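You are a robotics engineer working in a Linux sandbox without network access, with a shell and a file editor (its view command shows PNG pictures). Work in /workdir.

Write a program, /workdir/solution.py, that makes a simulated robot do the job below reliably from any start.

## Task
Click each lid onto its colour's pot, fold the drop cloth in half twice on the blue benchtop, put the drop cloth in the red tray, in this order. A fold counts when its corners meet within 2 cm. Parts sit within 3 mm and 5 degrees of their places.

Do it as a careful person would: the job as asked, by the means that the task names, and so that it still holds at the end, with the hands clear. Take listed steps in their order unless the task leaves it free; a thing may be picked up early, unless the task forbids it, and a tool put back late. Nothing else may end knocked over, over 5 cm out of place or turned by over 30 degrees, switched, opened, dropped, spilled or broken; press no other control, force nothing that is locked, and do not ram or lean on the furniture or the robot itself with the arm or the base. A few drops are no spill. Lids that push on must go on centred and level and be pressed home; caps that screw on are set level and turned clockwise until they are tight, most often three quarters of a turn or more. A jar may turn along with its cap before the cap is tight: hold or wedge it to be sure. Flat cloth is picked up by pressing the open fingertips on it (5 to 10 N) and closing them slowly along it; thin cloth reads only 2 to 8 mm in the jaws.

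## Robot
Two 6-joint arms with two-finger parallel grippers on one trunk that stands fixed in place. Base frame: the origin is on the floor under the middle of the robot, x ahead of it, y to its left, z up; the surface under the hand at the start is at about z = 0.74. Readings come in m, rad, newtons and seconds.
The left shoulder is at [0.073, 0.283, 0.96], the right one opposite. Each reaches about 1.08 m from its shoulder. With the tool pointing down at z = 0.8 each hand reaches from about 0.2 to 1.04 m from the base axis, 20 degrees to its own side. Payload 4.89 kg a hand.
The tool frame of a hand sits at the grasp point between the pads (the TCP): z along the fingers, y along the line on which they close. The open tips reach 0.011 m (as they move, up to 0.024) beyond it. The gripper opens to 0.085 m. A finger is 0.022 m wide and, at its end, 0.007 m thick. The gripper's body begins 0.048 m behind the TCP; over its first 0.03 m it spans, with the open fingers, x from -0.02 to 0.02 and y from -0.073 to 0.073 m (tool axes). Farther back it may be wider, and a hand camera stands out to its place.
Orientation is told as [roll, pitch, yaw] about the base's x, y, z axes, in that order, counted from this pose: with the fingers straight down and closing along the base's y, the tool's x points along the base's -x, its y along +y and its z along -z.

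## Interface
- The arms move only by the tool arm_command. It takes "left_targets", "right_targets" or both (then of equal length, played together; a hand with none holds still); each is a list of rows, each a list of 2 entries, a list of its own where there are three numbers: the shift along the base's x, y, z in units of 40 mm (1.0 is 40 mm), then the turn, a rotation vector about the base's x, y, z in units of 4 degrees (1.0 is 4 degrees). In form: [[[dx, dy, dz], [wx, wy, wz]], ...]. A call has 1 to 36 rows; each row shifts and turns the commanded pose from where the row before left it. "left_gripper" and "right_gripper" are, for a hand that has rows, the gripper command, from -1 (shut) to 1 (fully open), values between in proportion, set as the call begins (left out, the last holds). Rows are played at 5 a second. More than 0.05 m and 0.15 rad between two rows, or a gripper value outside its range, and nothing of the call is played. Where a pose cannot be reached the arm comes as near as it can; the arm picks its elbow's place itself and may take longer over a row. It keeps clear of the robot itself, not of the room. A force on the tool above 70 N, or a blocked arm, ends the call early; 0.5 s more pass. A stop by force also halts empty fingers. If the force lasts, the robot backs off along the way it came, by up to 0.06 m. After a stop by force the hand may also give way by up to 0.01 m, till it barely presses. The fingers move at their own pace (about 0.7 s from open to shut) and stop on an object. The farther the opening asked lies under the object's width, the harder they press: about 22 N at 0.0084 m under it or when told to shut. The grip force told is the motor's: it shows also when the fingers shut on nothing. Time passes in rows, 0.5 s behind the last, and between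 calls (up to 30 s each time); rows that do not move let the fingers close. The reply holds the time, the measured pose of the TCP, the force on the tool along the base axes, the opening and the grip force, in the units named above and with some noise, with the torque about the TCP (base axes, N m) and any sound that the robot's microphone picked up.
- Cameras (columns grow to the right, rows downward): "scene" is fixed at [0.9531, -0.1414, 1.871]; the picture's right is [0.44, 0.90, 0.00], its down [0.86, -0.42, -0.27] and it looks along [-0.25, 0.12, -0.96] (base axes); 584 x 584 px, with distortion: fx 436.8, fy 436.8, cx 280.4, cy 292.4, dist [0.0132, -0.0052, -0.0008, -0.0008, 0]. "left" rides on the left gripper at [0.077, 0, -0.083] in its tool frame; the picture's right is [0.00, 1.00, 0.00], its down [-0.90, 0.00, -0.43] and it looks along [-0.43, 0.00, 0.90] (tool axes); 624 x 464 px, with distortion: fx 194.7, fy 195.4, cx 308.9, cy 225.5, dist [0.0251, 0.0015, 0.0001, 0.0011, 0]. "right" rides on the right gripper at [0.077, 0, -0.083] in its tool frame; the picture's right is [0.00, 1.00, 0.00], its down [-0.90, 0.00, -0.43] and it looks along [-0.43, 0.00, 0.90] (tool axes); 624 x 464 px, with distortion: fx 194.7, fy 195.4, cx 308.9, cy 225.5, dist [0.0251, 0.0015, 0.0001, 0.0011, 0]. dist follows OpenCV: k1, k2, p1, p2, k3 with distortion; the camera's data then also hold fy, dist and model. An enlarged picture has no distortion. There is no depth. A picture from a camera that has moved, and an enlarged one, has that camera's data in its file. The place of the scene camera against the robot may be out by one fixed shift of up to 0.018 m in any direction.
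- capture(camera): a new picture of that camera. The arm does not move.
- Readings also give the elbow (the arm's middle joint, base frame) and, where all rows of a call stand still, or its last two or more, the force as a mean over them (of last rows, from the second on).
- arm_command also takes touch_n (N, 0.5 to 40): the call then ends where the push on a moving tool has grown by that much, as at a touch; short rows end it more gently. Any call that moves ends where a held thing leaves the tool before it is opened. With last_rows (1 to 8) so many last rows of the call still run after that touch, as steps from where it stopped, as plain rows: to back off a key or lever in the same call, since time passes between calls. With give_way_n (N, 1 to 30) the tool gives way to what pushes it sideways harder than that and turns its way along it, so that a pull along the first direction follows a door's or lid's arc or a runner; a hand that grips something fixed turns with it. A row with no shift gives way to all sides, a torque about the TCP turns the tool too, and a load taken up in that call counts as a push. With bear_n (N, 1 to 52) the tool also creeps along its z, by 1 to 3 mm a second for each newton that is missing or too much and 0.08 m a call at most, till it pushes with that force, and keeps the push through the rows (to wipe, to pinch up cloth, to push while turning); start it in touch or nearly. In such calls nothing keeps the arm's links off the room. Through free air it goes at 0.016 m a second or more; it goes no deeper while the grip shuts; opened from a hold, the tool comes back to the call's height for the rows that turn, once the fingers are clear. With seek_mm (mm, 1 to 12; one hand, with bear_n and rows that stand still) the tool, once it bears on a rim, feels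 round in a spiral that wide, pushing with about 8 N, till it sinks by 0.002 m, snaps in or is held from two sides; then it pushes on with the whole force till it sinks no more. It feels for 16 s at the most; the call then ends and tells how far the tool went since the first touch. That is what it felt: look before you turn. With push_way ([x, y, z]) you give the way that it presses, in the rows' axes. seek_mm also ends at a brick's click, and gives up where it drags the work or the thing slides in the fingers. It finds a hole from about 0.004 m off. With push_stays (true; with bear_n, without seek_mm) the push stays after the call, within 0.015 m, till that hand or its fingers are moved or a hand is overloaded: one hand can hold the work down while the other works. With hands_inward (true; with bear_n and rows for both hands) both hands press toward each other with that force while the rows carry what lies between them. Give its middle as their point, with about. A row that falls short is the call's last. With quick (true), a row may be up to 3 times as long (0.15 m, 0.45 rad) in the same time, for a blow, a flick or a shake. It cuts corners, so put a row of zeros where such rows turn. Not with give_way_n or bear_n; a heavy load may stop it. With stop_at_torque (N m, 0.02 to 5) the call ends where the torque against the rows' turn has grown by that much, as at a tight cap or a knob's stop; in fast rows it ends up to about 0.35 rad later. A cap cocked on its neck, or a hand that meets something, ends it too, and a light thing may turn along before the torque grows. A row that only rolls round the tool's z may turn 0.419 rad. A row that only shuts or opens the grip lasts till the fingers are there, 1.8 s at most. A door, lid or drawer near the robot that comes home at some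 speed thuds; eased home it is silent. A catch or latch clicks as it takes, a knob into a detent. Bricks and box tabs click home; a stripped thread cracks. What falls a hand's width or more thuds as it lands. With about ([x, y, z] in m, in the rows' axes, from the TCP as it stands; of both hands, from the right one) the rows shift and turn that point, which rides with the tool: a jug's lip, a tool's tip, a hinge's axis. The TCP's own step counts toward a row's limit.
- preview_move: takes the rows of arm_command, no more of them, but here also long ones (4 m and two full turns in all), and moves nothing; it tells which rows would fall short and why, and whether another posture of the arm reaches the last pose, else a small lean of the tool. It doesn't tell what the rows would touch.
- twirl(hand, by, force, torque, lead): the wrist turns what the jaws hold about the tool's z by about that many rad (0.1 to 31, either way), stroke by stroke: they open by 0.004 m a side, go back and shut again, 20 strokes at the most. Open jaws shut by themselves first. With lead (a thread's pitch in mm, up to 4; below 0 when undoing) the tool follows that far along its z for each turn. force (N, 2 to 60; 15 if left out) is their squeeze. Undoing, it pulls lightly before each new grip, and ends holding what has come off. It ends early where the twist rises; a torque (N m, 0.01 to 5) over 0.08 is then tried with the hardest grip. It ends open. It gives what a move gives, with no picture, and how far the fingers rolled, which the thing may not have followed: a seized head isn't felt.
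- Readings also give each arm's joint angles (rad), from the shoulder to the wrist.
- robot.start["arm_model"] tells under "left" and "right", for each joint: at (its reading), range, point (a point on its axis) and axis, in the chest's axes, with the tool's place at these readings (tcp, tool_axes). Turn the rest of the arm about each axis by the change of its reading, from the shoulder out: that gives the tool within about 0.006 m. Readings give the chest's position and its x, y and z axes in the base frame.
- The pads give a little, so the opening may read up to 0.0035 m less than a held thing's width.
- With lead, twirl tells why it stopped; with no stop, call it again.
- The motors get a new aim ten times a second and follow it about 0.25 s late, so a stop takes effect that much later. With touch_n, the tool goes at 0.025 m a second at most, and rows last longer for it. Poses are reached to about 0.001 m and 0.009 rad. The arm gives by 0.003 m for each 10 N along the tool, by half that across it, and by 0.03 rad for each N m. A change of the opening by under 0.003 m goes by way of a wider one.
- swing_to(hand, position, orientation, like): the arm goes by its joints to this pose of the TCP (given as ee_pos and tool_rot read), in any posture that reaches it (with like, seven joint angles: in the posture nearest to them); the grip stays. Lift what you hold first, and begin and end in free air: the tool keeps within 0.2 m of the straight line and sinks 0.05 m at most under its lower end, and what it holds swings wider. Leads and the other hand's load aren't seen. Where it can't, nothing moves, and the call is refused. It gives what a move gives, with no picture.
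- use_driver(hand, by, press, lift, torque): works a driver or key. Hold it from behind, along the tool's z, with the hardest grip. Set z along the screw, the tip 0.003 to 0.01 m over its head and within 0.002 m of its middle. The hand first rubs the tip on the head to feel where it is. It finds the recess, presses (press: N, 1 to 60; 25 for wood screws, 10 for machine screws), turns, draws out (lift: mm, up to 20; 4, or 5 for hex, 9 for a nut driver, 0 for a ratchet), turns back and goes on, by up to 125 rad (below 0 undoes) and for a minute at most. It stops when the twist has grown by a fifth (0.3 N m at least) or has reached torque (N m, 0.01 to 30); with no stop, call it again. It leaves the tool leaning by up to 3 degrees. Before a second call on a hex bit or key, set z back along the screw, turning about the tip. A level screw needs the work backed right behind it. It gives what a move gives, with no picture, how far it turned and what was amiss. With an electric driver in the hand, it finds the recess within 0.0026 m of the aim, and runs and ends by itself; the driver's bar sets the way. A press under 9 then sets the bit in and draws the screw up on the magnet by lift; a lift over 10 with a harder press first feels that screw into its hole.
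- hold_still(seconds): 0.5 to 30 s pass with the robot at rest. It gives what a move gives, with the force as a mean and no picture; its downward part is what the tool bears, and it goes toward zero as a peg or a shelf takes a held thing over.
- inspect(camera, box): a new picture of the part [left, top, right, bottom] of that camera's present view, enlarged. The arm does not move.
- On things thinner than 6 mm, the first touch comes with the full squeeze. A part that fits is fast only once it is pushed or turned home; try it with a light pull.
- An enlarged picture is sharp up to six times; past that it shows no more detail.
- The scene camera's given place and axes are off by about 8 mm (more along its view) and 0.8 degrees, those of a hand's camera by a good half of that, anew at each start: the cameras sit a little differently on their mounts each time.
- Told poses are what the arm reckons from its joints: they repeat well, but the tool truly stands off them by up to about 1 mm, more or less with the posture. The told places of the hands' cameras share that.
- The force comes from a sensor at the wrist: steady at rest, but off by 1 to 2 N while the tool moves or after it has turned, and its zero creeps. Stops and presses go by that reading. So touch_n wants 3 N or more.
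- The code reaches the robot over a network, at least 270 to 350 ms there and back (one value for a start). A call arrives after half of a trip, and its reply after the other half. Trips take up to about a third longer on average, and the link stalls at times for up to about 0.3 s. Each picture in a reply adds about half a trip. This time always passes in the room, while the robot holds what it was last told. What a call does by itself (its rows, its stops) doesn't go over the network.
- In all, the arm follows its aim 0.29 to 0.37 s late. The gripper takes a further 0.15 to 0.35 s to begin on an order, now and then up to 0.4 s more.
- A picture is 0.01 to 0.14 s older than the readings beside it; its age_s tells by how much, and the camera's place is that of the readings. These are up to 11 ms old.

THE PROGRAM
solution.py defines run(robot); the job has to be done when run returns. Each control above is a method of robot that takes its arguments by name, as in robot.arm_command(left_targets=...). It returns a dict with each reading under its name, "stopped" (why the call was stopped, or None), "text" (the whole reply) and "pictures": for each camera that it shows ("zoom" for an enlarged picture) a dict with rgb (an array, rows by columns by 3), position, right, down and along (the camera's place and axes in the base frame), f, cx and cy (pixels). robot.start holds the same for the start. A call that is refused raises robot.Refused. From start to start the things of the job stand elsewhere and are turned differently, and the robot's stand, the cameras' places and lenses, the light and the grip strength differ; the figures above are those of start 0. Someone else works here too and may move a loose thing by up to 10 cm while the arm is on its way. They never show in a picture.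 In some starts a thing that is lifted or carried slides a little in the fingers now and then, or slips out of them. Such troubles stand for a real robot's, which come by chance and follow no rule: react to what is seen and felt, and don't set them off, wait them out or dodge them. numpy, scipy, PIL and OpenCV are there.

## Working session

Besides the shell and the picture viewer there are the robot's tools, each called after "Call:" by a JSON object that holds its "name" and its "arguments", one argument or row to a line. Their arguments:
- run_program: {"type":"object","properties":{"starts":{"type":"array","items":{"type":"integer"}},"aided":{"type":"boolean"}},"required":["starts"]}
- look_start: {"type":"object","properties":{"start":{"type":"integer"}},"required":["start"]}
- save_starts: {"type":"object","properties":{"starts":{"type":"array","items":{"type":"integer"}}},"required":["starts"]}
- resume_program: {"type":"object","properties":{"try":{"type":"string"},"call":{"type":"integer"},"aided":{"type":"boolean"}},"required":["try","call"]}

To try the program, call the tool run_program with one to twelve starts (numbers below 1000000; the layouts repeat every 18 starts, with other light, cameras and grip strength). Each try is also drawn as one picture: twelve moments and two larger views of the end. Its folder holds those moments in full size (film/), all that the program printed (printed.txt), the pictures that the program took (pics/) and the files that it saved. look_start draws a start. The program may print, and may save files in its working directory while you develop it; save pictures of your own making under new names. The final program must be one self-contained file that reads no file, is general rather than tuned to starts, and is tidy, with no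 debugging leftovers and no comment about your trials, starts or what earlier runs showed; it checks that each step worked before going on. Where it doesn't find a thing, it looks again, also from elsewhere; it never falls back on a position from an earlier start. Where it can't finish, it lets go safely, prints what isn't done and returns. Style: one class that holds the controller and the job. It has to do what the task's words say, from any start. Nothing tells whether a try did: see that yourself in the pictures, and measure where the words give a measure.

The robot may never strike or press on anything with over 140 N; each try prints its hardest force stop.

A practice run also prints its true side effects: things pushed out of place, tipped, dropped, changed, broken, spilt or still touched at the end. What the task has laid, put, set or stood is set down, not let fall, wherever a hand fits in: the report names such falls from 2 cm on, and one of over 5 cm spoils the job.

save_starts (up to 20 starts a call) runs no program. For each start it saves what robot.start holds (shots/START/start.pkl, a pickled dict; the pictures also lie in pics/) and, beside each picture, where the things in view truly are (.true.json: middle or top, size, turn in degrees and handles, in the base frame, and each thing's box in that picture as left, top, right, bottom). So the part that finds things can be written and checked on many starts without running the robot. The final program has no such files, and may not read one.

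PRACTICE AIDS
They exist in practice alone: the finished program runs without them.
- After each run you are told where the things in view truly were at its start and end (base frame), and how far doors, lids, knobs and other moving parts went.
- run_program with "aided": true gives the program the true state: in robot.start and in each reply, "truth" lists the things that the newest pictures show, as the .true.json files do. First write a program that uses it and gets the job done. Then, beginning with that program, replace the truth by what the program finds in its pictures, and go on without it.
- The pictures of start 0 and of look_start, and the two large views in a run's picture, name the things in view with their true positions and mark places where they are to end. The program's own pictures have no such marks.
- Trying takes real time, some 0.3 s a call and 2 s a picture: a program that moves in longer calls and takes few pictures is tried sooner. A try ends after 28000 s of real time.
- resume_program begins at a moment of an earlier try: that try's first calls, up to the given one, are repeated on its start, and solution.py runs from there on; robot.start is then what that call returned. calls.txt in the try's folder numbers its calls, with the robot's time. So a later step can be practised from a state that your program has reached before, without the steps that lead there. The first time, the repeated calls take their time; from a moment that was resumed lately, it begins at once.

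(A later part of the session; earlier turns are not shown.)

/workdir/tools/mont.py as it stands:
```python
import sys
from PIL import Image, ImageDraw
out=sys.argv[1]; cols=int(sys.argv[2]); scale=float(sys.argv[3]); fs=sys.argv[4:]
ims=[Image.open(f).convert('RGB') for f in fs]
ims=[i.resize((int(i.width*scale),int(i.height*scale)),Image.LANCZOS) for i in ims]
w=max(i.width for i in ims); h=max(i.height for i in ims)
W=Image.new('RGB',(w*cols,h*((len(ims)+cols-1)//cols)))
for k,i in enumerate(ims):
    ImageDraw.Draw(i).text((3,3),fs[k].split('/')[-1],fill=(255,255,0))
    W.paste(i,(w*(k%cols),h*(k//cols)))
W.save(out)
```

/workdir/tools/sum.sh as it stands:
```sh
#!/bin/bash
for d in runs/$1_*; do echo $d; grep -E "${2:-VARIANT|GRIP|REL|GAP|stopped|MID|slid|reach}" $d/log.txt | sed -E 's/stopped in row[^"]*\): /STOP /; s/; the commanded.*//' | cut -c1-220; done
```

```bash
cd /workdir && bash tools/sum.sh 018 "reach|left the|snap" | cut -c1-200; python3 tools/mont.py /tmp/m.png 4 0.75 $(ls runs/018_start187/pics/*.png | tail -n +4)
```

```text
runs/018_start182
press 33.8 ('left', [0.8872, 0.2749, 0.7951], [0.3, 0.0, 1.2], 0.04, 37.2) ['heard: snap', "STOP the force on the tool changed by as much as was asked
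press 79.7 ('left', [0.8315, 0.1547, 0.7947], [-0.1, 0.0, 0.6], 0.0393, 36.7) ['heard: snap', "STOP the force on the tool changed by as much as was asked
runs/018_start183
press 33.9 ('left', [0.9376, 0.4751, 0.795], [-1.0, 0.0, 2.9], 0.0396, 23.8) ['heard: snap', "STOP the force on the tool changed by as much as was asked
press 57.7 ('left', [0.9373, 0.2949, 0.7945], [-4.1, 0.2, 13.9], 0.0401, 23.8) ['heard: snap']
press 81.0 ('left', [0.8804, 0.3549, 0.7942], [0.4, 0.5, 1.5], 0.0401, 23.9) ['heard: snap', "STOP the force on the tool changed by as much as was asked
cal 92.9 ('right', [0.8547, -0.0386, 1.0335], [1.4, -2.2, -1.1], 0.0, 18.8) ['right hand out of reach, approached as far as the arm can: row 10 (row 10: joint 3 at its end (1 is at the shoulder); shor
runs/018_start184
press 34.7 ('left', [0.9371, 0.2744, 0.7945], [-3.0, -2.2, 13.4], 0.04, 30.6) ['heard: snap']
press 83.2 ('left', [0.881, 0.1548, 0.7935], [-0.3, -0.3, 0.4], 0.0396, 31.5) ['heard: snap', "STOP the force on the tool changed by as much as was asked
runs/018_start186
press 34.8 ('left', [0.9376, 0.3747, 0.7952], [-0.5, -0.2, 3.0], 0.0397, 30.9) ['heard: snap', "STOP the force on the tool changed by as much as was asked
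press 59.0 ('left', [0.9372, 0.195, 0.7944], [-2.9, 1.0, 13.6], 0.0397, 31.1) ['heard: snap']
press 81.9 ('left', [0.8812, 0.255, 0.7944], [-0.3, -0.5, -0.6], 0.04, 31.2) ['heard: snap', "STOP the force on the tool changed by as much as was asked
cal 93.8 ('right', [0.8946, -0.1219, 1.0328], [-1.1, -3.4, 0.2], 0.0, 22.7) ['right hand out of reach, approached as far as the arm can: row 9 (row 9: joint 3 at its end (1 is at the shoulder); short 
runs/018_start187
press 32.7 ('left', [0.9871, 0.4743, 0.7948], [-0.4, -2.2, 14.3], 0.0395, 41.0) ['heard: snap']
press 55.2 ('left', [0.987, 0.2947, 0.7948], [-1.8, -3.4, 12.1], 0.0395, 40.6) ['heard: snap']
press 78.2 ('left', [0.9308, 0.3555, 0.7939], [0.4, 0.2, 1.1], 0.0401, 41.2) ['heard: snap', "STOP the force on the tool changed by as much as was asked
cal 89.9 ('right', [0.8666, -0.0584, 1.0353], [-4.2, 1.3, -0.1], 0.0, 31.3) ['right hand out of reach, approached as far as the arm can: row 10 (row 10: joint 3 at its end (1 is at the shoulder); shor
runs/018_start188
press 34.3 ('left', [0.887, 0.475, 0.7944], [0.0, -1.1, 4.0], 0.0401, 31.1) ['heard: snap', "STOP the force on the tool changed by as much as was asked
press 58.2 ('left', [0.8873, 0.2948, 0.7955], [0.8, -0.5, 1.1], 0.0394, 30.9) ['heard: snap', "STOP the force on the tool changed by as much as was asked
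press 80.3 ('left', [0.8314, 0.355, 0.7942], [0.9, -0.2, 0.9], 0.0394, 31.3) ['heard: snap', "STOP the force on the tool changed by as much as was asked
runs/018_start189
press 36.1 ('left', [0.8872, 0.2747, 0.795], [-0.9, 0.5, 2.8], 0.0396, 44.1) ['heard: snap', "STOP the force on the tool changed by as much as was asked
press 60.2 ('left', [0.8874, 0.0948, 0.7955], [0.3, -0.2, 1.1], 0.04, 43.7) ['heard: snap', "STOP the force on the tool changed by as much as was asked
press 84.5 ('left', [0.8317, 0.155, 0.7954], [0.2, 0.6, 0.8], 0.04, 43.7) ['heard: snap', "STOP the force on the tool changed by as much as was asked
runs/018_start190
press 32.4 ('left', [0.9872, 0.425, 0.795], [-3.6, -0.7, 13.5], 0.0398, 34.8) ['heard: snap']
press 53.6 ('left', [0.9872, 0.2448, 0.7951], [-3.8, 0.5, 14.6], 0.0402, 35.0) ['heard: snap']
press 76.8 ('left', [0.9312, 0.305, 0.7943], [0.1, -0.2, 1.3], 0.0398, 35.3) ['heard: snap', "STOP the force on the tool changed by as much as was asked
cal 88.2 ('right', [0.8901, -0.0999, 1.0384], [-0.5, 0.5, -0.8], 0.0, 26.1) ['right hand out of reach, approached as far as the arm can: row 9 (row 9: joint 3 at its end (1 is at the shoulder); short 
cal 91.8 ('right', [0.9145, -0.0318, 1.0298], [0.2, -0.3, 0.2], 0.0, 26.2) ['right hand out of reach, approached as far as the arm can: row 11 (row 11: joint 3 at its end (1 is at the shoulder); short
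runs/018_start192
press 35.8 ('left', [0.8869, 0.3251, 0.7949], [0.1, 0.7, 1.1], 0.04, 40.8) ['heard: snap', "STOP the force on the tool changed by as much as was asked
press 60.0 ('left', [0.8867, 0.1451, 0.7949], [1.0, -0.2, 1.4], 0.0397, 40.4) ['heard: snap', "STOP the force on the tool changed by as much as was asked
press 83.9 ('left', [0.8314, 0.205, 0.7938], [0.1, -2.3, 14.0], 0.04, 40.8) ['heard: snap']
runs/018_start197
press 34.1 ('left', [0.8875, 0.3748, 0.7953], [0.5, 0.0, 2.5], 0.04, 36.9) ['heard: snap', "STOP the force on the tool changed by as much as was asked
press 56.0 ('left', [0.8874, 0.1946, 0.7947], [-3.1, -1.0, 13.5], 0.0396, 36.7) ['heard: snap']
press 79.0 ('left', [0.8312, 0.2552, 0.7937], [-0.3, 0.6, 0.2], 0.0393, 36.2) ['heard: snap', "STOP the force on the tool changed by as much as was asked
```

View /tmp/m.png

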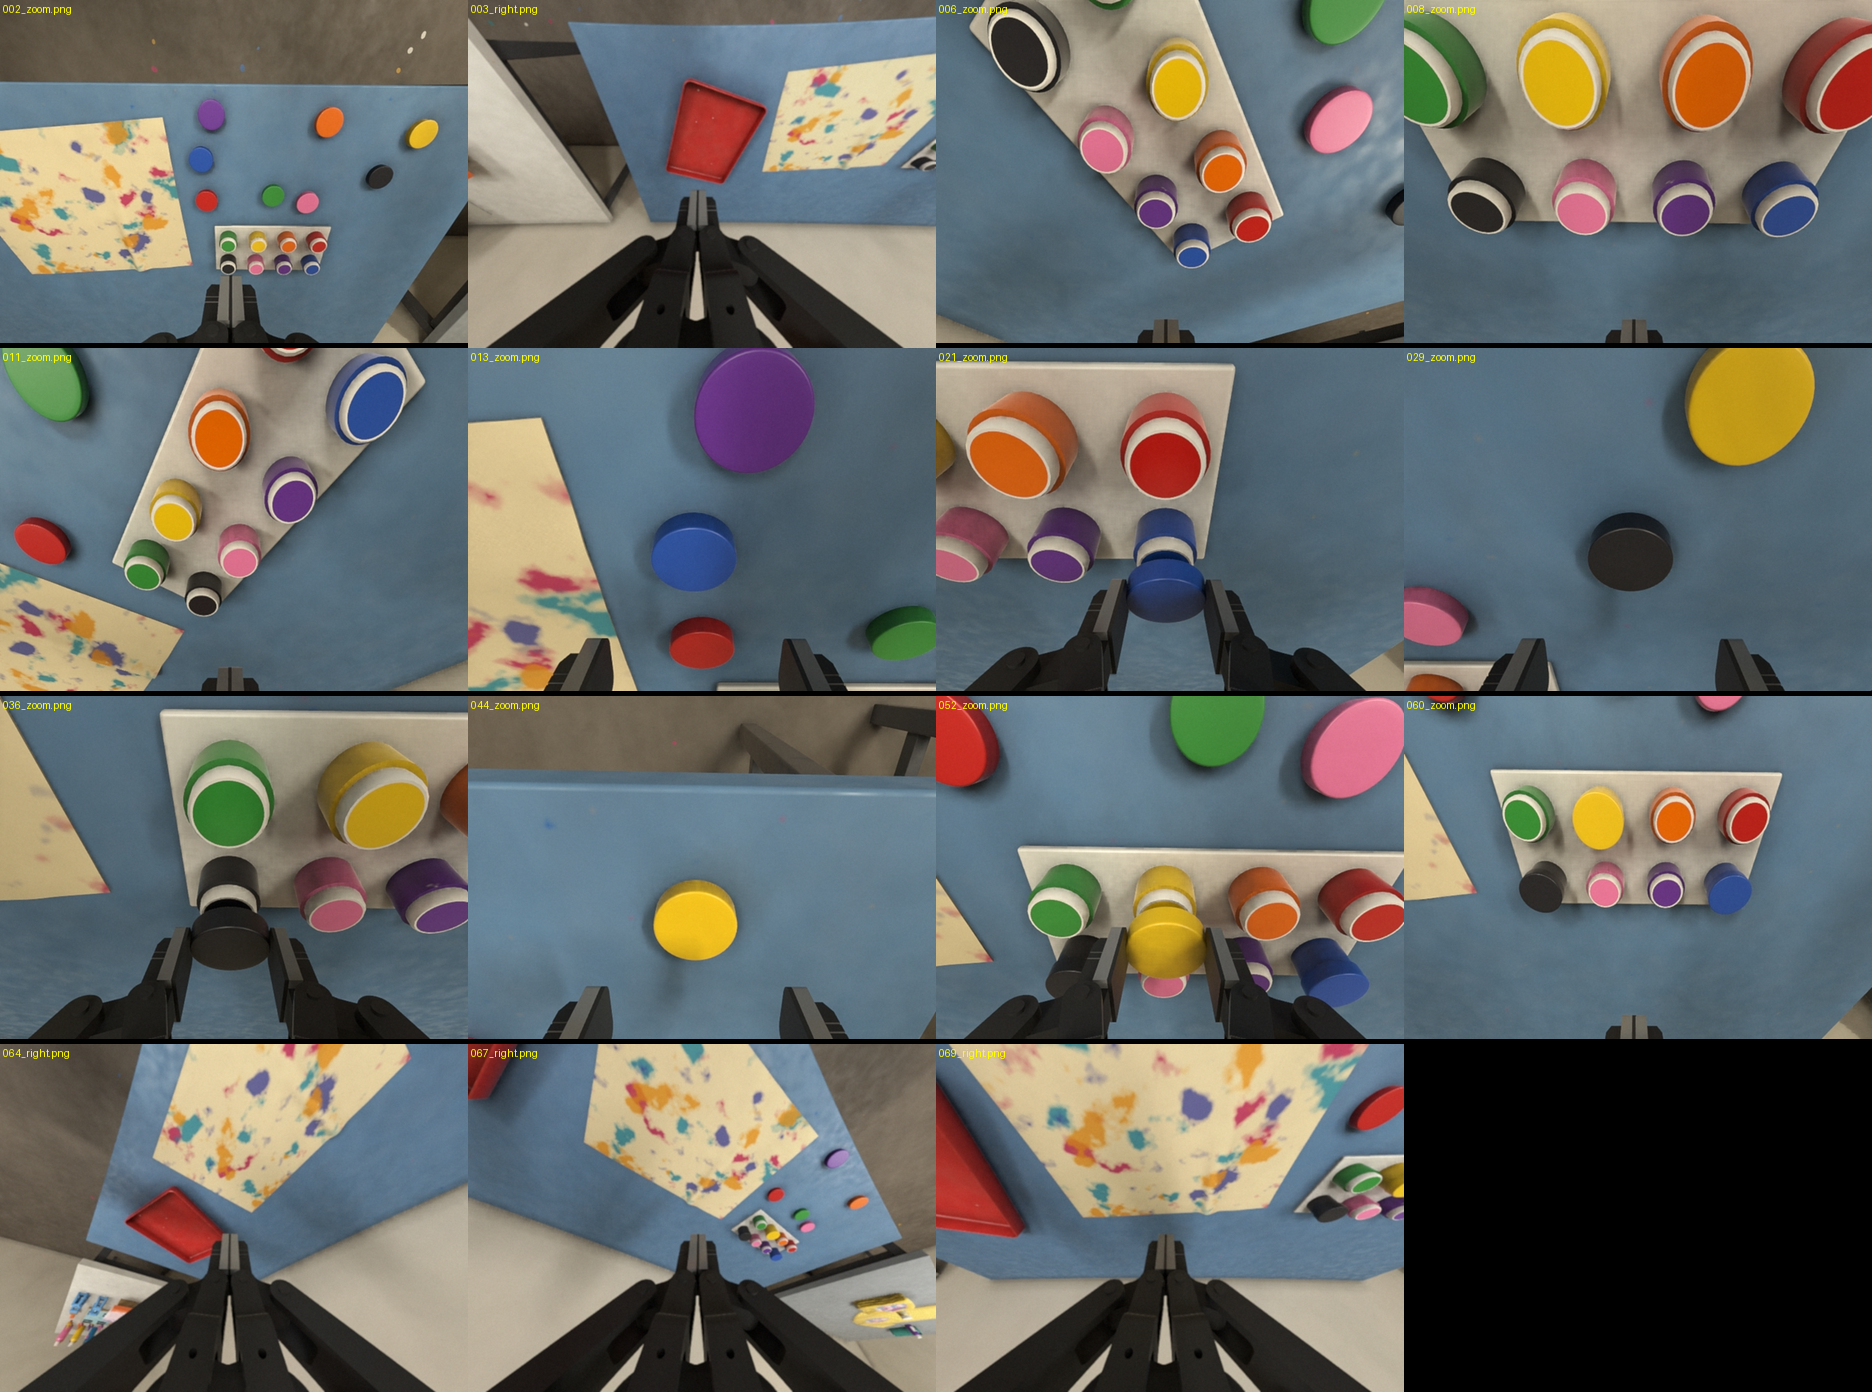

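```bash
cd /workdir; ls; ls tools runs | head -120; cat tools/base0.py; cat tools/cl.py
```

```text
pics
runs
shots
solution.py
start0
tools
runs:
002_start0
003_start0
004_start0
005_start0
006_start1
007_start1
007_start19
007_start37
008_start1
008_start109
008_start127
008_start19
008_start37
008_start55
008_start73
008_start91
009_start1
009_start13
009_start14
009_start16
009_start2
009_start9
010_start1
010_start12
010_start13
010_start19
010_start31
010_start8
011_start1
011_start13
011_start16
011_start19
011_start31
011_start34
011_start37
011_start49
012_start1
012_start19
012_start37
012_start55
012_start73
012_start91
013_start1
013_start19
013_start37
013_start55
013_start73
013_start91
014_start1
014_start19
014_start37
014_start55
014_start73
014_start91
015_start1
015_start19
015_start37
015_start55
015_start73
015_start91
016_start0
016_start1
016_start16
016_start19
016_start8
016_start91
017_start1
017_start16
017_start19
017_start34
017_start37
017_start55
018_start182
018_start183
018_start184
018_start186
018_start187
018_start188
018_start189
018_start190
018_start192
018_start197

tools:
base0.py
cl.py
e1.py
e10.py
e11.py
e12.py
e13.py
e2.py
e3.py
e4.py
e5.py
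e6.py
e7.py
e8.py
e9.py
log.py
mont.py
pr.sh
queue.json
reach.py
sel.py
sum.sh
import numpy as np, time, pickle, cv2
from scipy.spatial.transform import Rotation as Rot
DOWN=np.diag([-1.,1,-1])
def att(yaw=0,lean=0,roll=0):
    # lean>0: fingers point forward (+x before yaw)
    return (Rot.from_euler('z',yaw,degrees=True)*Rot.from_euler('y',-lean,degrees=True)*Rot.from_euler('x',roll,degrees=True)).as_matrix()@DOWN
class B:
    def __init__(s,robot):
        s.robot=robot; s.r=robot.start; s.cmd={h:s.pose(h) for h in('left','right')}; s.truth=s.r.get('truth')
    def pose(s,h):
        return np.array(s.r[h+'_ee_pos']),Rot.from_euler('xyz',s.r[h+'_tool_rot']).as_matrix()@DOWN
    def T(s,name):
        for t in s.truth:
            if t['name']==name: return t
    def cap(s,c):
        r=s.robot.capture(camera=c); s.truth=r.get('truth'); return r['pictures'][c]
    def zoom(s,c,box):
        r=s.robot.inspect(camera=c,box=box); return r['pictures']['zoom']
    def play(s,paths,grip={},log=None,**kw):
        n=max(len(p) for p in paths.values())
        for k in range(0,n,36):
            a=dict(kw)
            for h,path in paths.items():
                path=list(path)+[path[-1]]*(n-len(path))
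                rows=[];p0,R0=s.cmd[h]
                for p,R in path[k:k+36]:
                    rows.append([((p-p0)/0.04).tolist(),(Rot.from_matrix(R@R0.T).as_rotvec(degrees=True)/4).tolist()]);p0,R0=p,R
                a[h+'_targets']=rows; s.cmd[h]=(p0,R0)
                if h in grip: a[h+'_gripper']=float(np.clip(grip[h]/0.0425-1,-1,1))
            s.r=s.robot.arm_command(**a)
            if s.r['stopped'] or 'out of reach' in s.r['text']:
                for h in paths: s.cmd[h]=s.pose(h)
                break
        extra=[l for l in s.r['text'].split('\n') if not l.startswith(('left_','right_','chest','clock','left joints','right joints'))]
        if log or extra:
            print(log,s.r['clock'],*[(h,s.r[h+'_ee_pos'],s.r[h+'_force'],s.r[h+'_opening'],s.r[h+'_finger_force']) for h in paths],extra)
        return s.r
    def line(s,a,b,step=0.04,turn=0.13,n=None):
        w=Rot.from_matrix(b[1]@a[1].T).as_rotvec(); pb=np.array(b[0],float)
        n=n or max(1,int(np.ceil(max(np.linalg.norm(pb-a[0])/step,np.linalg.norm(w)/turn))))
        return [(a[0]+(pb-a[0])*k/n,Rot.from_rotvec(w*k/n).as_matrix()@a[1]) for k in range(1,n+1)]
    def go(s,h,p,R=None,g=None,step=0.04,rest=0,**kw):
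        R=s.cmd[h][1] if R is None else R
        path=s.line(s.cmd[h],(p,R),step); path+=[path[-1]]*rest
        return s.play({h:path},{} if g is None else {h:g},**kw)
    def stay(s,h,n=1,g=None,**kw):
        return s.play({h:[s.cmd[h]]*n},{} if g is None else {h:g},**kw)
import json,os
Z=np.array([0,0,1.]); TIP=0.0243
def variant():
    import fcntl
    with open('/workdir/tools/queue.json','r+') as f:
        q=json.load(f); v=q.pop(0); f.seek(0); f.truncate(); json.dump(q,f)
    print('VARIANT',v,time.strftime('%H:%M:%S')); return v
def unit(v): v=np.array(v,float); return v/np.linalg.norm(v)
def rot(axis,deg): return Rot.from_rotvec(unit(axis)*np.radians(deg)).as_matrix()
def tcp(tip,R): return (np.array(tip)-TIP*R[:,2],R)
def flat(p,z=0.74): return np.array([p[0],p[1],z])
class C(B):
    def corners(s): return np.array(s.T('drop cloth')['own_corners'])
    def scene(s,tag):
        p=s.robot.start['pictures']['scene']; d=s.mid-p['position']; z=d@p['along']
        u=p['cx']+p['f']*(d@p['right'])/z; v=p['cy']+p['f']*(d@p['down'])/z; w=p['f']*0.27/z
        r=s.robot.inspect(camera='scene',box=[int(np.clip(x,0,584)) for x in (u-w,v-w,u+w,v+w)]); s.truth=r['truth']
        t=s.T('drop cloth')
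        if t is None: s.cap('left'); t=s.T('drop cloth')
        print(tag,t and (t['own_corners'],t['top_z'],t['lies_open']))
    def multi(s,poses,step=0.04,g=None,rest=0,**kw):
        n=max(len(s.line(s.cmd[h],poses[h],step)) for h in poses)
        return s.play({h:s.line(s.cmd[h],poses[h],n=n)+[poses[h]]*rest for h in poses},{} if g is None else {h:g for h in poses},**kw)
    def pinch(s,h,P,R,op,f=7):
        s.multi({h:tcp(P-0.005*Z,R)},step=0.002,touch_n=4,log='touch')
        s.stay(h,3,bear_n=f,push_way=[0,0,-1])
        for g in np.arange(op-0.01,0.005,-0.01): s.stay(h,2,g=g,bear_n=f,push_way=[0,0,-1])
        s.stay(h,2,g=0.0005,bear_n=f,push_way=[0,0,-1],log='close')
        s.cmd[h]=s.pose(h)
        s.stay(h,2,g=0,log='shut')
        s.go(h,s.cmd[h][0]+0.01*Z,rest=1,log='lift'); s.cmd[h]=s.pose(h)
    def park(s):
        s.multi({'left':(np.array([0.55,0.42,0.98]),att()),'right':(np.array([0.55,-0.5,0.98]),att())})
    def fold(s,P,Q,R0,R1,op,f=7,hgt=0.42,zend=0.015,wide=0.06):
        H=list(P)
        s.multi({h:tcp(P[h]+0.07*Z,R0[h]) for h in H},g=op)
        s.multi({h:tcp(P[h]+0.015*Z,R0[h]) for h in H},step=0.02,rest=1,log='above')
        for h in H: s.pinch(h,P[h],R0[h],op,f)
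        for h in H: s.cap(h)
        s.scene('pinched')
        def arc(t0,t1,n):
            paths={}
            for h in H:
                L=np.linalg.norm(Q[h]-P[h]); w=Rot.from_matrix(R1[h]@R0[h].T).as_rotvec()
                paths[h]=[tcp(P[h]+(Q[h]-P[h])*(0.5*(1-np.cos(t))/2+0.5*t/np.pi)+Z*(0.007+(zend-0.007)*t/np.pi+hgt*L*np.sin(t)),Rot.from_rotvec(w*t/np.pi).as_matrix()@R0[h]) for t in np.linspace(t0,t1,n+1)[1:]]
            s.play(paths,log='arc')
        arc(0,np.pi/2,14)
        for h in H: s.cap(h)
        s.scene('top')
        arc(np.pi/2,np.pi,16)
        for h in H: s.cap(h)
        s.scene('down')
        s.multi({h:s.cmd[h] for h in H},g=0.03,log='open')
        s.multi({h:(s.cmd[h][0]-0.04*R1[h][:,2]+0.02*Z,R1[h]) for h in H},step=0.008,g=wide)
        s.multi({h:(s.cmd[h][0]+0.08*Z,R1[h]) for h in H})
        s.park(); s.scene('end')
```

```bash
cd /workdir; cat tools/e12.py; cat tools/e13.py; cat tools/log.py; cat tools/sum.sh; cat tools/mont.py
```

```text
def reach_of(op): return np.interp(op,[0,0.021,0.042,0.051,0.064,0.085],[0.0242,0.0245,0.0225,0.021,0.0182,0.011])
def run(robot):
    V=variant(); b=C(robot); H=('left','right'); G=V.get
    def look():
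        for cam in ('right','scene','left'):
            b.cap(cam)
            if b.T('drop cloth'): return b.corners()
    tray=b.T('cloth tray')
    c=b.corners(); b.mid=mid=c.mean(0); xb=b.T('blue benchtop')['top'][0]-0.35
    iFL,iFR,iNL,iNR=[int(np.argmax((c[:,:2]-mid[:2])@s)) for s in ([1,1],[1,-1],[-1,1],[-1,-1])]
    FL,FR,NL,NR=[flat(c[i]) for i in (iFL,iFR,iNL,iNR)]
    v=unit(NL-NR); u=np.cross(v,Z); yaw=np.degrees(np.arctan2(u[1],u[0]))
    tip=lambda h: b.pose(h)[0]+b.pose(h)[1][:,2]*TIP
    def hold(H,n,g,**kw): b.play({h:[b.cmd[h]]*n for h in H},{} if g is None else {h:g for h in H},**kw)
    def mm(d): return np.round(1000*np.array([u,v,Z])@d).astype(int).tolist()
    def gaps(tag,c,pairs): print('GAP',tag,[mm(c[i]-c[j]) for i,j in pairs],b.T('drop cloth')['top_z'],b.T('drop cloth')['lies_open'],time.strftime('%H:%M:%S'))
    sg={'left':1,'right':-1}; iF={'left':iFL,'right':iFR}; iN={'left':iNL,'right':iNR}
    def GH(k,d): 
        x=G(k,d); return dict(zip(H,x if isinstance(x,list) else [x,x]))
    def pinch(P,R0,op,f,z,more=0):
        H=list(P)
        b.multi({h:tcp(P[h]+0.04*Z,R0[h]) for h in H},g=op,rest=2)
        f0={h:b.r[h+'_force'][2] for h in H}
        b.multi({h:tcp(P[h]+(z+reach_of(op)-TIP)*Z,R0[h]) for h in H},step=0.01,rest=1,log='above')
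        for h in H:
            hold([h],2,None,bear_n=max(1,f+f0[h]),push_way=[0,0,-1],log='bear')
            if more:
                for g,d in ((0.035,more*0.25),(0.02,more*0.75)):
                    b.cmd[h]=b.pose(h); Rn=rot(u,d)@b.cmd[h][1]
                    b.play({h:b.line(b.cmd[h],tcp(tip(h),Rn),n=3)},{h:g},bear_n=max(1,f+f0[h]),push_way=[0,0,-1],log='more')
            hold([h],2,0.0005,bear_n=max(1,f+f0[h]),push_way=[0,0,-1],log='close')
        for h in H: b.cmd[h]=b.pose(h)
        b.multi({h:(b.cmd[h][0]+0.012*Z,R0[h]) for h in H},g=0,step=0.005,rest=1,log='lift')
        for h in H: b.cmd[h]=b.pose(h)
        print('GRIP',[(h,b.r[h+'_opening'],b.r[h+'_finger_force']) for h in H])
        return all(b.r[h+'_opening']>0.0005 for h in H)
    def through(poses,step=0.015,rest=0,log=None):
        H=list(poses[0]); paths={h:[] for h in H}
        for T in poses:
            A={h:paths[h][-1] if paths[h] else b.cmd[h] for h in H}
            n=max(len(b.line(A[h],T[h],step)) for h in H)
            for h in H: paths[h]+=b.line(A[h],T[h],n=n)
        b.play({h:paths[h]+[paths[h][-1]]*rest for h in H},log=log)
    ins=G('in',0.034); op=ins+0.008; s=G('s',0.035); diag=G('diag',0)
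    if diag:
        turn={h:sg[h]*45 for h in H}; off={h:lambda d,h=h:d*unit(u-sg[h]*v) for h in H}
    else:
        turn={h:-sg[h]*90 for h in H}; off={h:lambda d,h=h:d*u-sg[h]*s*v for h in H}
    R0={h:att(yaw+turn[h]) for h in H}
    if not pinch({h:flat(c[iN[h]])+off[h](ins-op/2) for h in H},R0,op,7,0.001): return
    M=flat((tip('left')+tip('right'))/2); D=np.linalg.norm(tip('left')-tip('right'))-0.004
    def path(pts,step=0.015,rest=0,log=None):
        through([{h:tcp(M+x*u+sg[h]*D/2*v+z*Z,rot(v,-l)@R0[h]) for h in H} for x,z,l in pts],step,rest,log)
    Lh=0.297-(0.015 if diag else ins)
    path([(0.04,0.1,0),(0.08,Lh+0.02,0)],0.025)
    M=flat([xb+0.065,M[1]+0.03]); u=np.array([1.,0,0]); v=np.cross(Z,u); R0={h:att(turn[h]) for h in H}
    path([(0,Lh+0.02,0),(0.02,Lh,0),(0.06,Lh-0.02,0),(0.18,Lh-0.13,10),(0.14,0.11,10)],0.014); c=look()
    v=unit(flat(c[iFL])-flat(c[iFR])); u=np.cross(v,Z); yaw=np.degrees(np.arctan2(u[1],u[0])); R0={h:att(yaw+turn[h]) for h in H}
    print('REL landed',mm(flat((c[iFL]+c[iFR])/2)-M),round(yaw,1),'D',D)
    M=flat((c[iFL]+c[iFR])/2)+(ins-0.002)*u; ze=GH('zend',0.028); ro=GH('roll1',0)
    through([{h:tcp(M+x*u+sg[h]*D/2*v+max(z,ze[h])*Z,rot(v,-ro[h])@R0[h]) for h in H} for x,z in [(0.05,0.075),(0.01,0.04),(0,0.025),(0,0)]],0.012,rest=1,log='down')
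    b.play({h:b.line(b.cmd[h],(b.cmd[h][0]-u*op/2,b.cmd[h][1]),n=3) for h in H},{h:op+0.01 for h in H},log='open')
    b.multi({h:(b.cmd[h][0]+0.06*Z,b.cmd[h][1]) for h in H},step=0.02)
    b.multi({'left':(np.array([0.55,0.55,0.98]),att()),'right':(b.cmd['right'][0]+0.1*Z-0.08*u,att())})
    b.mid=M+0.05*u; c=look(); gaps('1',c,[(iNL,iFL),(iNR,iFR)])
    # second fold
    h='right'; ins=G('in2',0.04); op=ins+0.008; al=G('al',0.062)
    R=rot(u,-G('tilt',3.5))@att(yaw)
    if not pinch({h:flat(c[iFL])+al*u-(ins-op/2)*v},{h:R},op,G('f2',8),0.001): return
    c=look(); P=flat(tip(h)); print('REL2',[mm(c[i]-tip(h)) for i in (iFL,iNL)])
    Q=flat(c[iFR])+al*u+(ins+G('short',0.002))*v; L=np.linalg.norm(Q-P); ze=G('zend2',0.025); r1=G('roll',35)
    def at(t): return tcp(P+(Q-P)*(0.5*(1-np.cos(t*np.pi))/2+0.5*t)+Z*(0.012+(ze-0.012)*t+G('hgt',0.42)*L*np.sin(t*np.pi)),rot(u,np.interp(t,[0,0.3,0.8,1],[0,0,r1,r1]))@att(yaw))
    b.play({h:[at(t) for t in np.linspace(0,1,29)[1:]]},log='down')
    hold([h],1,0.035,log='open')
    R=b.cmd[h][1]; p=b.cmd[h][0]
    through([{h:(p-0.04*v+0.01*Z,R)},{h:(p-0.05*v+0.06*Z,R)}],0.012)
    b.multi({h:(b.cmd[h][0]-0.1*u,att(yaw))},g=0.085)
    c=look(); gaps('2',c,[(iNR,iFR),(iNL,iFR),(iFL,iFR)])
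    def pat(tag):
        P=flat(c[iFR],c[iFR][2])+0.016*u+0.016*v; R=att(np.degrees(np.arctan2(u[1],u[0])))
        b.multi({h:tcp(P+0.06*Z,R)},g=0.012); b.multi({h:tcp(P+0.001*Z,R)},step=0.01,rest=3,log='pat'); b.multi({h:tcp(P+0.08*Z,R)},step=0.02)
        gaps(tag,look(),[(iNR,iFR),(iNL,iFR),(iFL,iFR)])
    # to the tray
    tests=G('tests')
    for k,(al,ins,out,tilt,f,more) in enumerate(tests):
        op=ins+out
        R=rot(u,tilt)@att(yaw); e=min(c@v)-c[iFR]@v
        pinch({h:flat(c[iFR])+al*u+(e+ins-op/2)*v},{h:R},op,f,0.002,more)
        P=flat(tip(h)); b.multi({h:tcp(P+0.015*v+0.06*Z,att(yaw))},step=0.012); c=look(); print('REL3',tests[k],b.r[h+'_opening'],[mm(c[i]-tip(h))[1:] for i in (iFR,iNR,iNL,iFL)])
        if k==len(tests)-1: break
        b.multi({h:tcp(P+0.025*Z,att(yaw))},step=0.012)
        b.play({h:b.line(b.cmd[h],(b.cmd[h][0]-v*0.02,b.cmd[h][1]),n=3)},{h:op},log='open')
        b.multi({h:(b.cmd[h][0]+0.05*Z,att(yaw))},step=0.015); c=look(); gaps('again',c,[(iNR,iFR),(iNL,iFR),(iFL,iFR)])
    Lh=0.198-ins
    ty=(tray['yaw']+180)%180-90; tu=np.array([np.cos(np.radians(ty)),np.sin(np.radians(ty)),0]); tv=np.cross(Z,tu); T=flat(tray['top'])
    through([{h:tcp(P+0.04*v+0.09*Z,att(yaw))},{h:tcp(P+0.09*v+(Lh+0.07)*Z,att(yaw))}],log='up')
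    u,v=-tv,tu; R=att(ty-90); E=T+(al-0.074)*u+(ins-0.099)*v
    through([{h:tcp(E+x*v+z*Z,rot(u,r)@R)} for x,z,r in [(Lh,Lh+0.07,20),(Lh-0.01,Lh+0.02,20),(Lh-0.06,Lh-0.02,0),(0.01,0.04,0),(0,0.028,0)]],0.014,rest=1,log='down')
    b.play({h:b.line(b.cmd[h],(b.cmd[h][0]-v*0.02,b.cmd[h][1]),n=3)},{h:op},log='open')
    b.multi({h:(b.cmd[h][0]+0.1*Z,R)},step=0.015,g=0.06)
    c=look(); gaps('3',c,[(iNR,iFR),(iNL,iFR),(iFL,iFR)]); print('MID',mm(b.T('drop cloth')['centre']-T))
    pat('patted')
CAM=np.array([0.077,0,-0.083])
def run(robot):
    b=C(robot); data=[]
    T={t['name']:t for t in b.truth}
    def shot(tag,h,box=None):
        r=b.robot.capture(camera=h) if box is None else b.robot.inspect(camera=h,box=box)
        p=r['pictures'][h if box is None else 'zoom']
        T.update({t['name']:t for t in r['truth']})
        data.append(dict(tag=tag,hand=h,pic=p,pose=b.pose(h) if h!='scene' else None,truth=dict(T),opening=b.r.get(h+'_opening'),keys=list(r)))
    def view(P,dist,yaw,lean):
        R=att(yaw,lean); return (np.array(P)-dist*R[:,2]-R@CAM,R)
    b.multi({'left':view([0.75,0.3,0.74],0.4,0,10),'right':view([0.8,-0.4,0.74],0.42,0,15)},g=0,rest=2,log='over')
    shot('overview','left',[104,0,520,310]); shot('overview','right')
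    P=np.array(T['paint pot set']['centre']); P[2]=0.776; K=np.array(T['drop cloth']['centre'])
    for k,(dist,yaw,lean) in enumerate([(0.2,55,25),(0.14,0,25),(0.2,-55,25)]):
        b.multi({'left':view(P,dist,yaw,lean)},rest=2,log='cal'); shot('cal','left',[132,0,492,268])
    h='left'
    for n,lean in (('blue',20),('black',20),('yellow',10)):
        l=np.array(T[n+' pot lid']['centre']); R=att(0,lean); a=np.radians(lean)
        pots={n:P[:2]+[dx,dy] for dx,row in((-0.03,['green','yellow','orange','red']),(0.03,['black','pink','purple','blue'])) for dy,n in zip((-0.09,-0.03,0.03,0.09),row)}
        tipz=0.74+0.0015+0.011*np.sin(a); d=-0.0227*R[:,2]
        b.go(h,np.array([l[0],l[1],tipz+0.055])+d,R,g=0.06,rest=2)
        shot('lid '+n,h,[182,90,442,284]); l=np.array(T[n+' pot lid']['centre'])
        b.go(h,np.array([l[0],l[1],tipz+0.04])+d,R,step=0.015)
        b.go(h,np.array([l[0],l[1],tipz])+d,R,step=0.015,rest=1)
        b.stay(h,1,g=0.025,log='grip '+n)
        b.go(h,np.array([l[0],l[1],tipz+0.048])+d,step=0.02)
        p=pots[n]
        b.go(h,np.array([p[0],p[1],tipz+0.048])+d,rest=2,log='over')
        shot('pot '+n,h,[132,70,492,338])
        b.go(h,np.array([p[0],p[1],tipz+0.020])+d,step=0.002,touch_n=4,log='touch'); print('  rise',b.pose(h)[0][2]-d[2]-tipz)
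        b.go(h,np.array([p[0],p[1],tipz+0.020])+d,step=0.001,touch_n=15,log='press'); print('  rise',b.pose(h)[0][2]-d[2]-tipz)
        b.stay(h,1,g=0.048,log='open')
        b.go(h,np.array([p[0],p[1],tipz+0.06])+d,step=0.02,log='up',rest=1); b.cmd[h]=b.pose(h)
    b.multi({'left':view(P,0.25,0,20)},g=0,rest=2); shot('after','left',[132,0,492,268])
    b.multi({'left':view([0.65,0.55,0.74],0.4,0,10)})
    for k,(dist,yaw,lean) in enumerate([(0.36,-60,15),(0.36,40,15),(0.24,0,20)]):
        b.multi({'right':view(K,dist,yaw,lean)},rest=2,log='cal'); shot('cloth','right')
    pickle.dump(data,open('data.pkl','wb'))
import builtins
_LOG=[]
def print(*a):
    if not _LOG: _LOG.append(open('log.txt','w'))
    builtins.print(*a,file=_LOG[0],flush=True)
#!/bin/bash
for d in runs/$1_*; do echo $d; grep -E "${2:-VARIANT|GRIP|REL|GAP|stopped|MID|slid|reach}" $d/log.txt | sed -E 's/stopped in row[^"]*\): /STOP /; s/; the commanded.*//' | cut -c1-220; done
import sys
from PIL import Image, ImageDraw
out=sys.argv[1]; cols=int(sys.argv[2]); scale=float(sys.argv[3]); fs=sys.argv[4:]
ims=[Image.open(f).convert('RGB') for f in fs]
ims=[i.resize((int(i.width*scale),int(i.height*scale)),Image.LANCZOS) for i in ims]
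w=max(i.width for i in ims); h=max(i.height for i in ims)
W=Image.new('RGB',(w*cols,h*((len(ims)+cols-1)//cols)))
for k,i in enumerate(ims):
    ImageDraw.Draw(i).text((3,3),fs[k].split('/')[-1],fill=(255,255,0))
    W.paste(i,(w*(k%cols),h*(k//cols)))
W.save(out)
```

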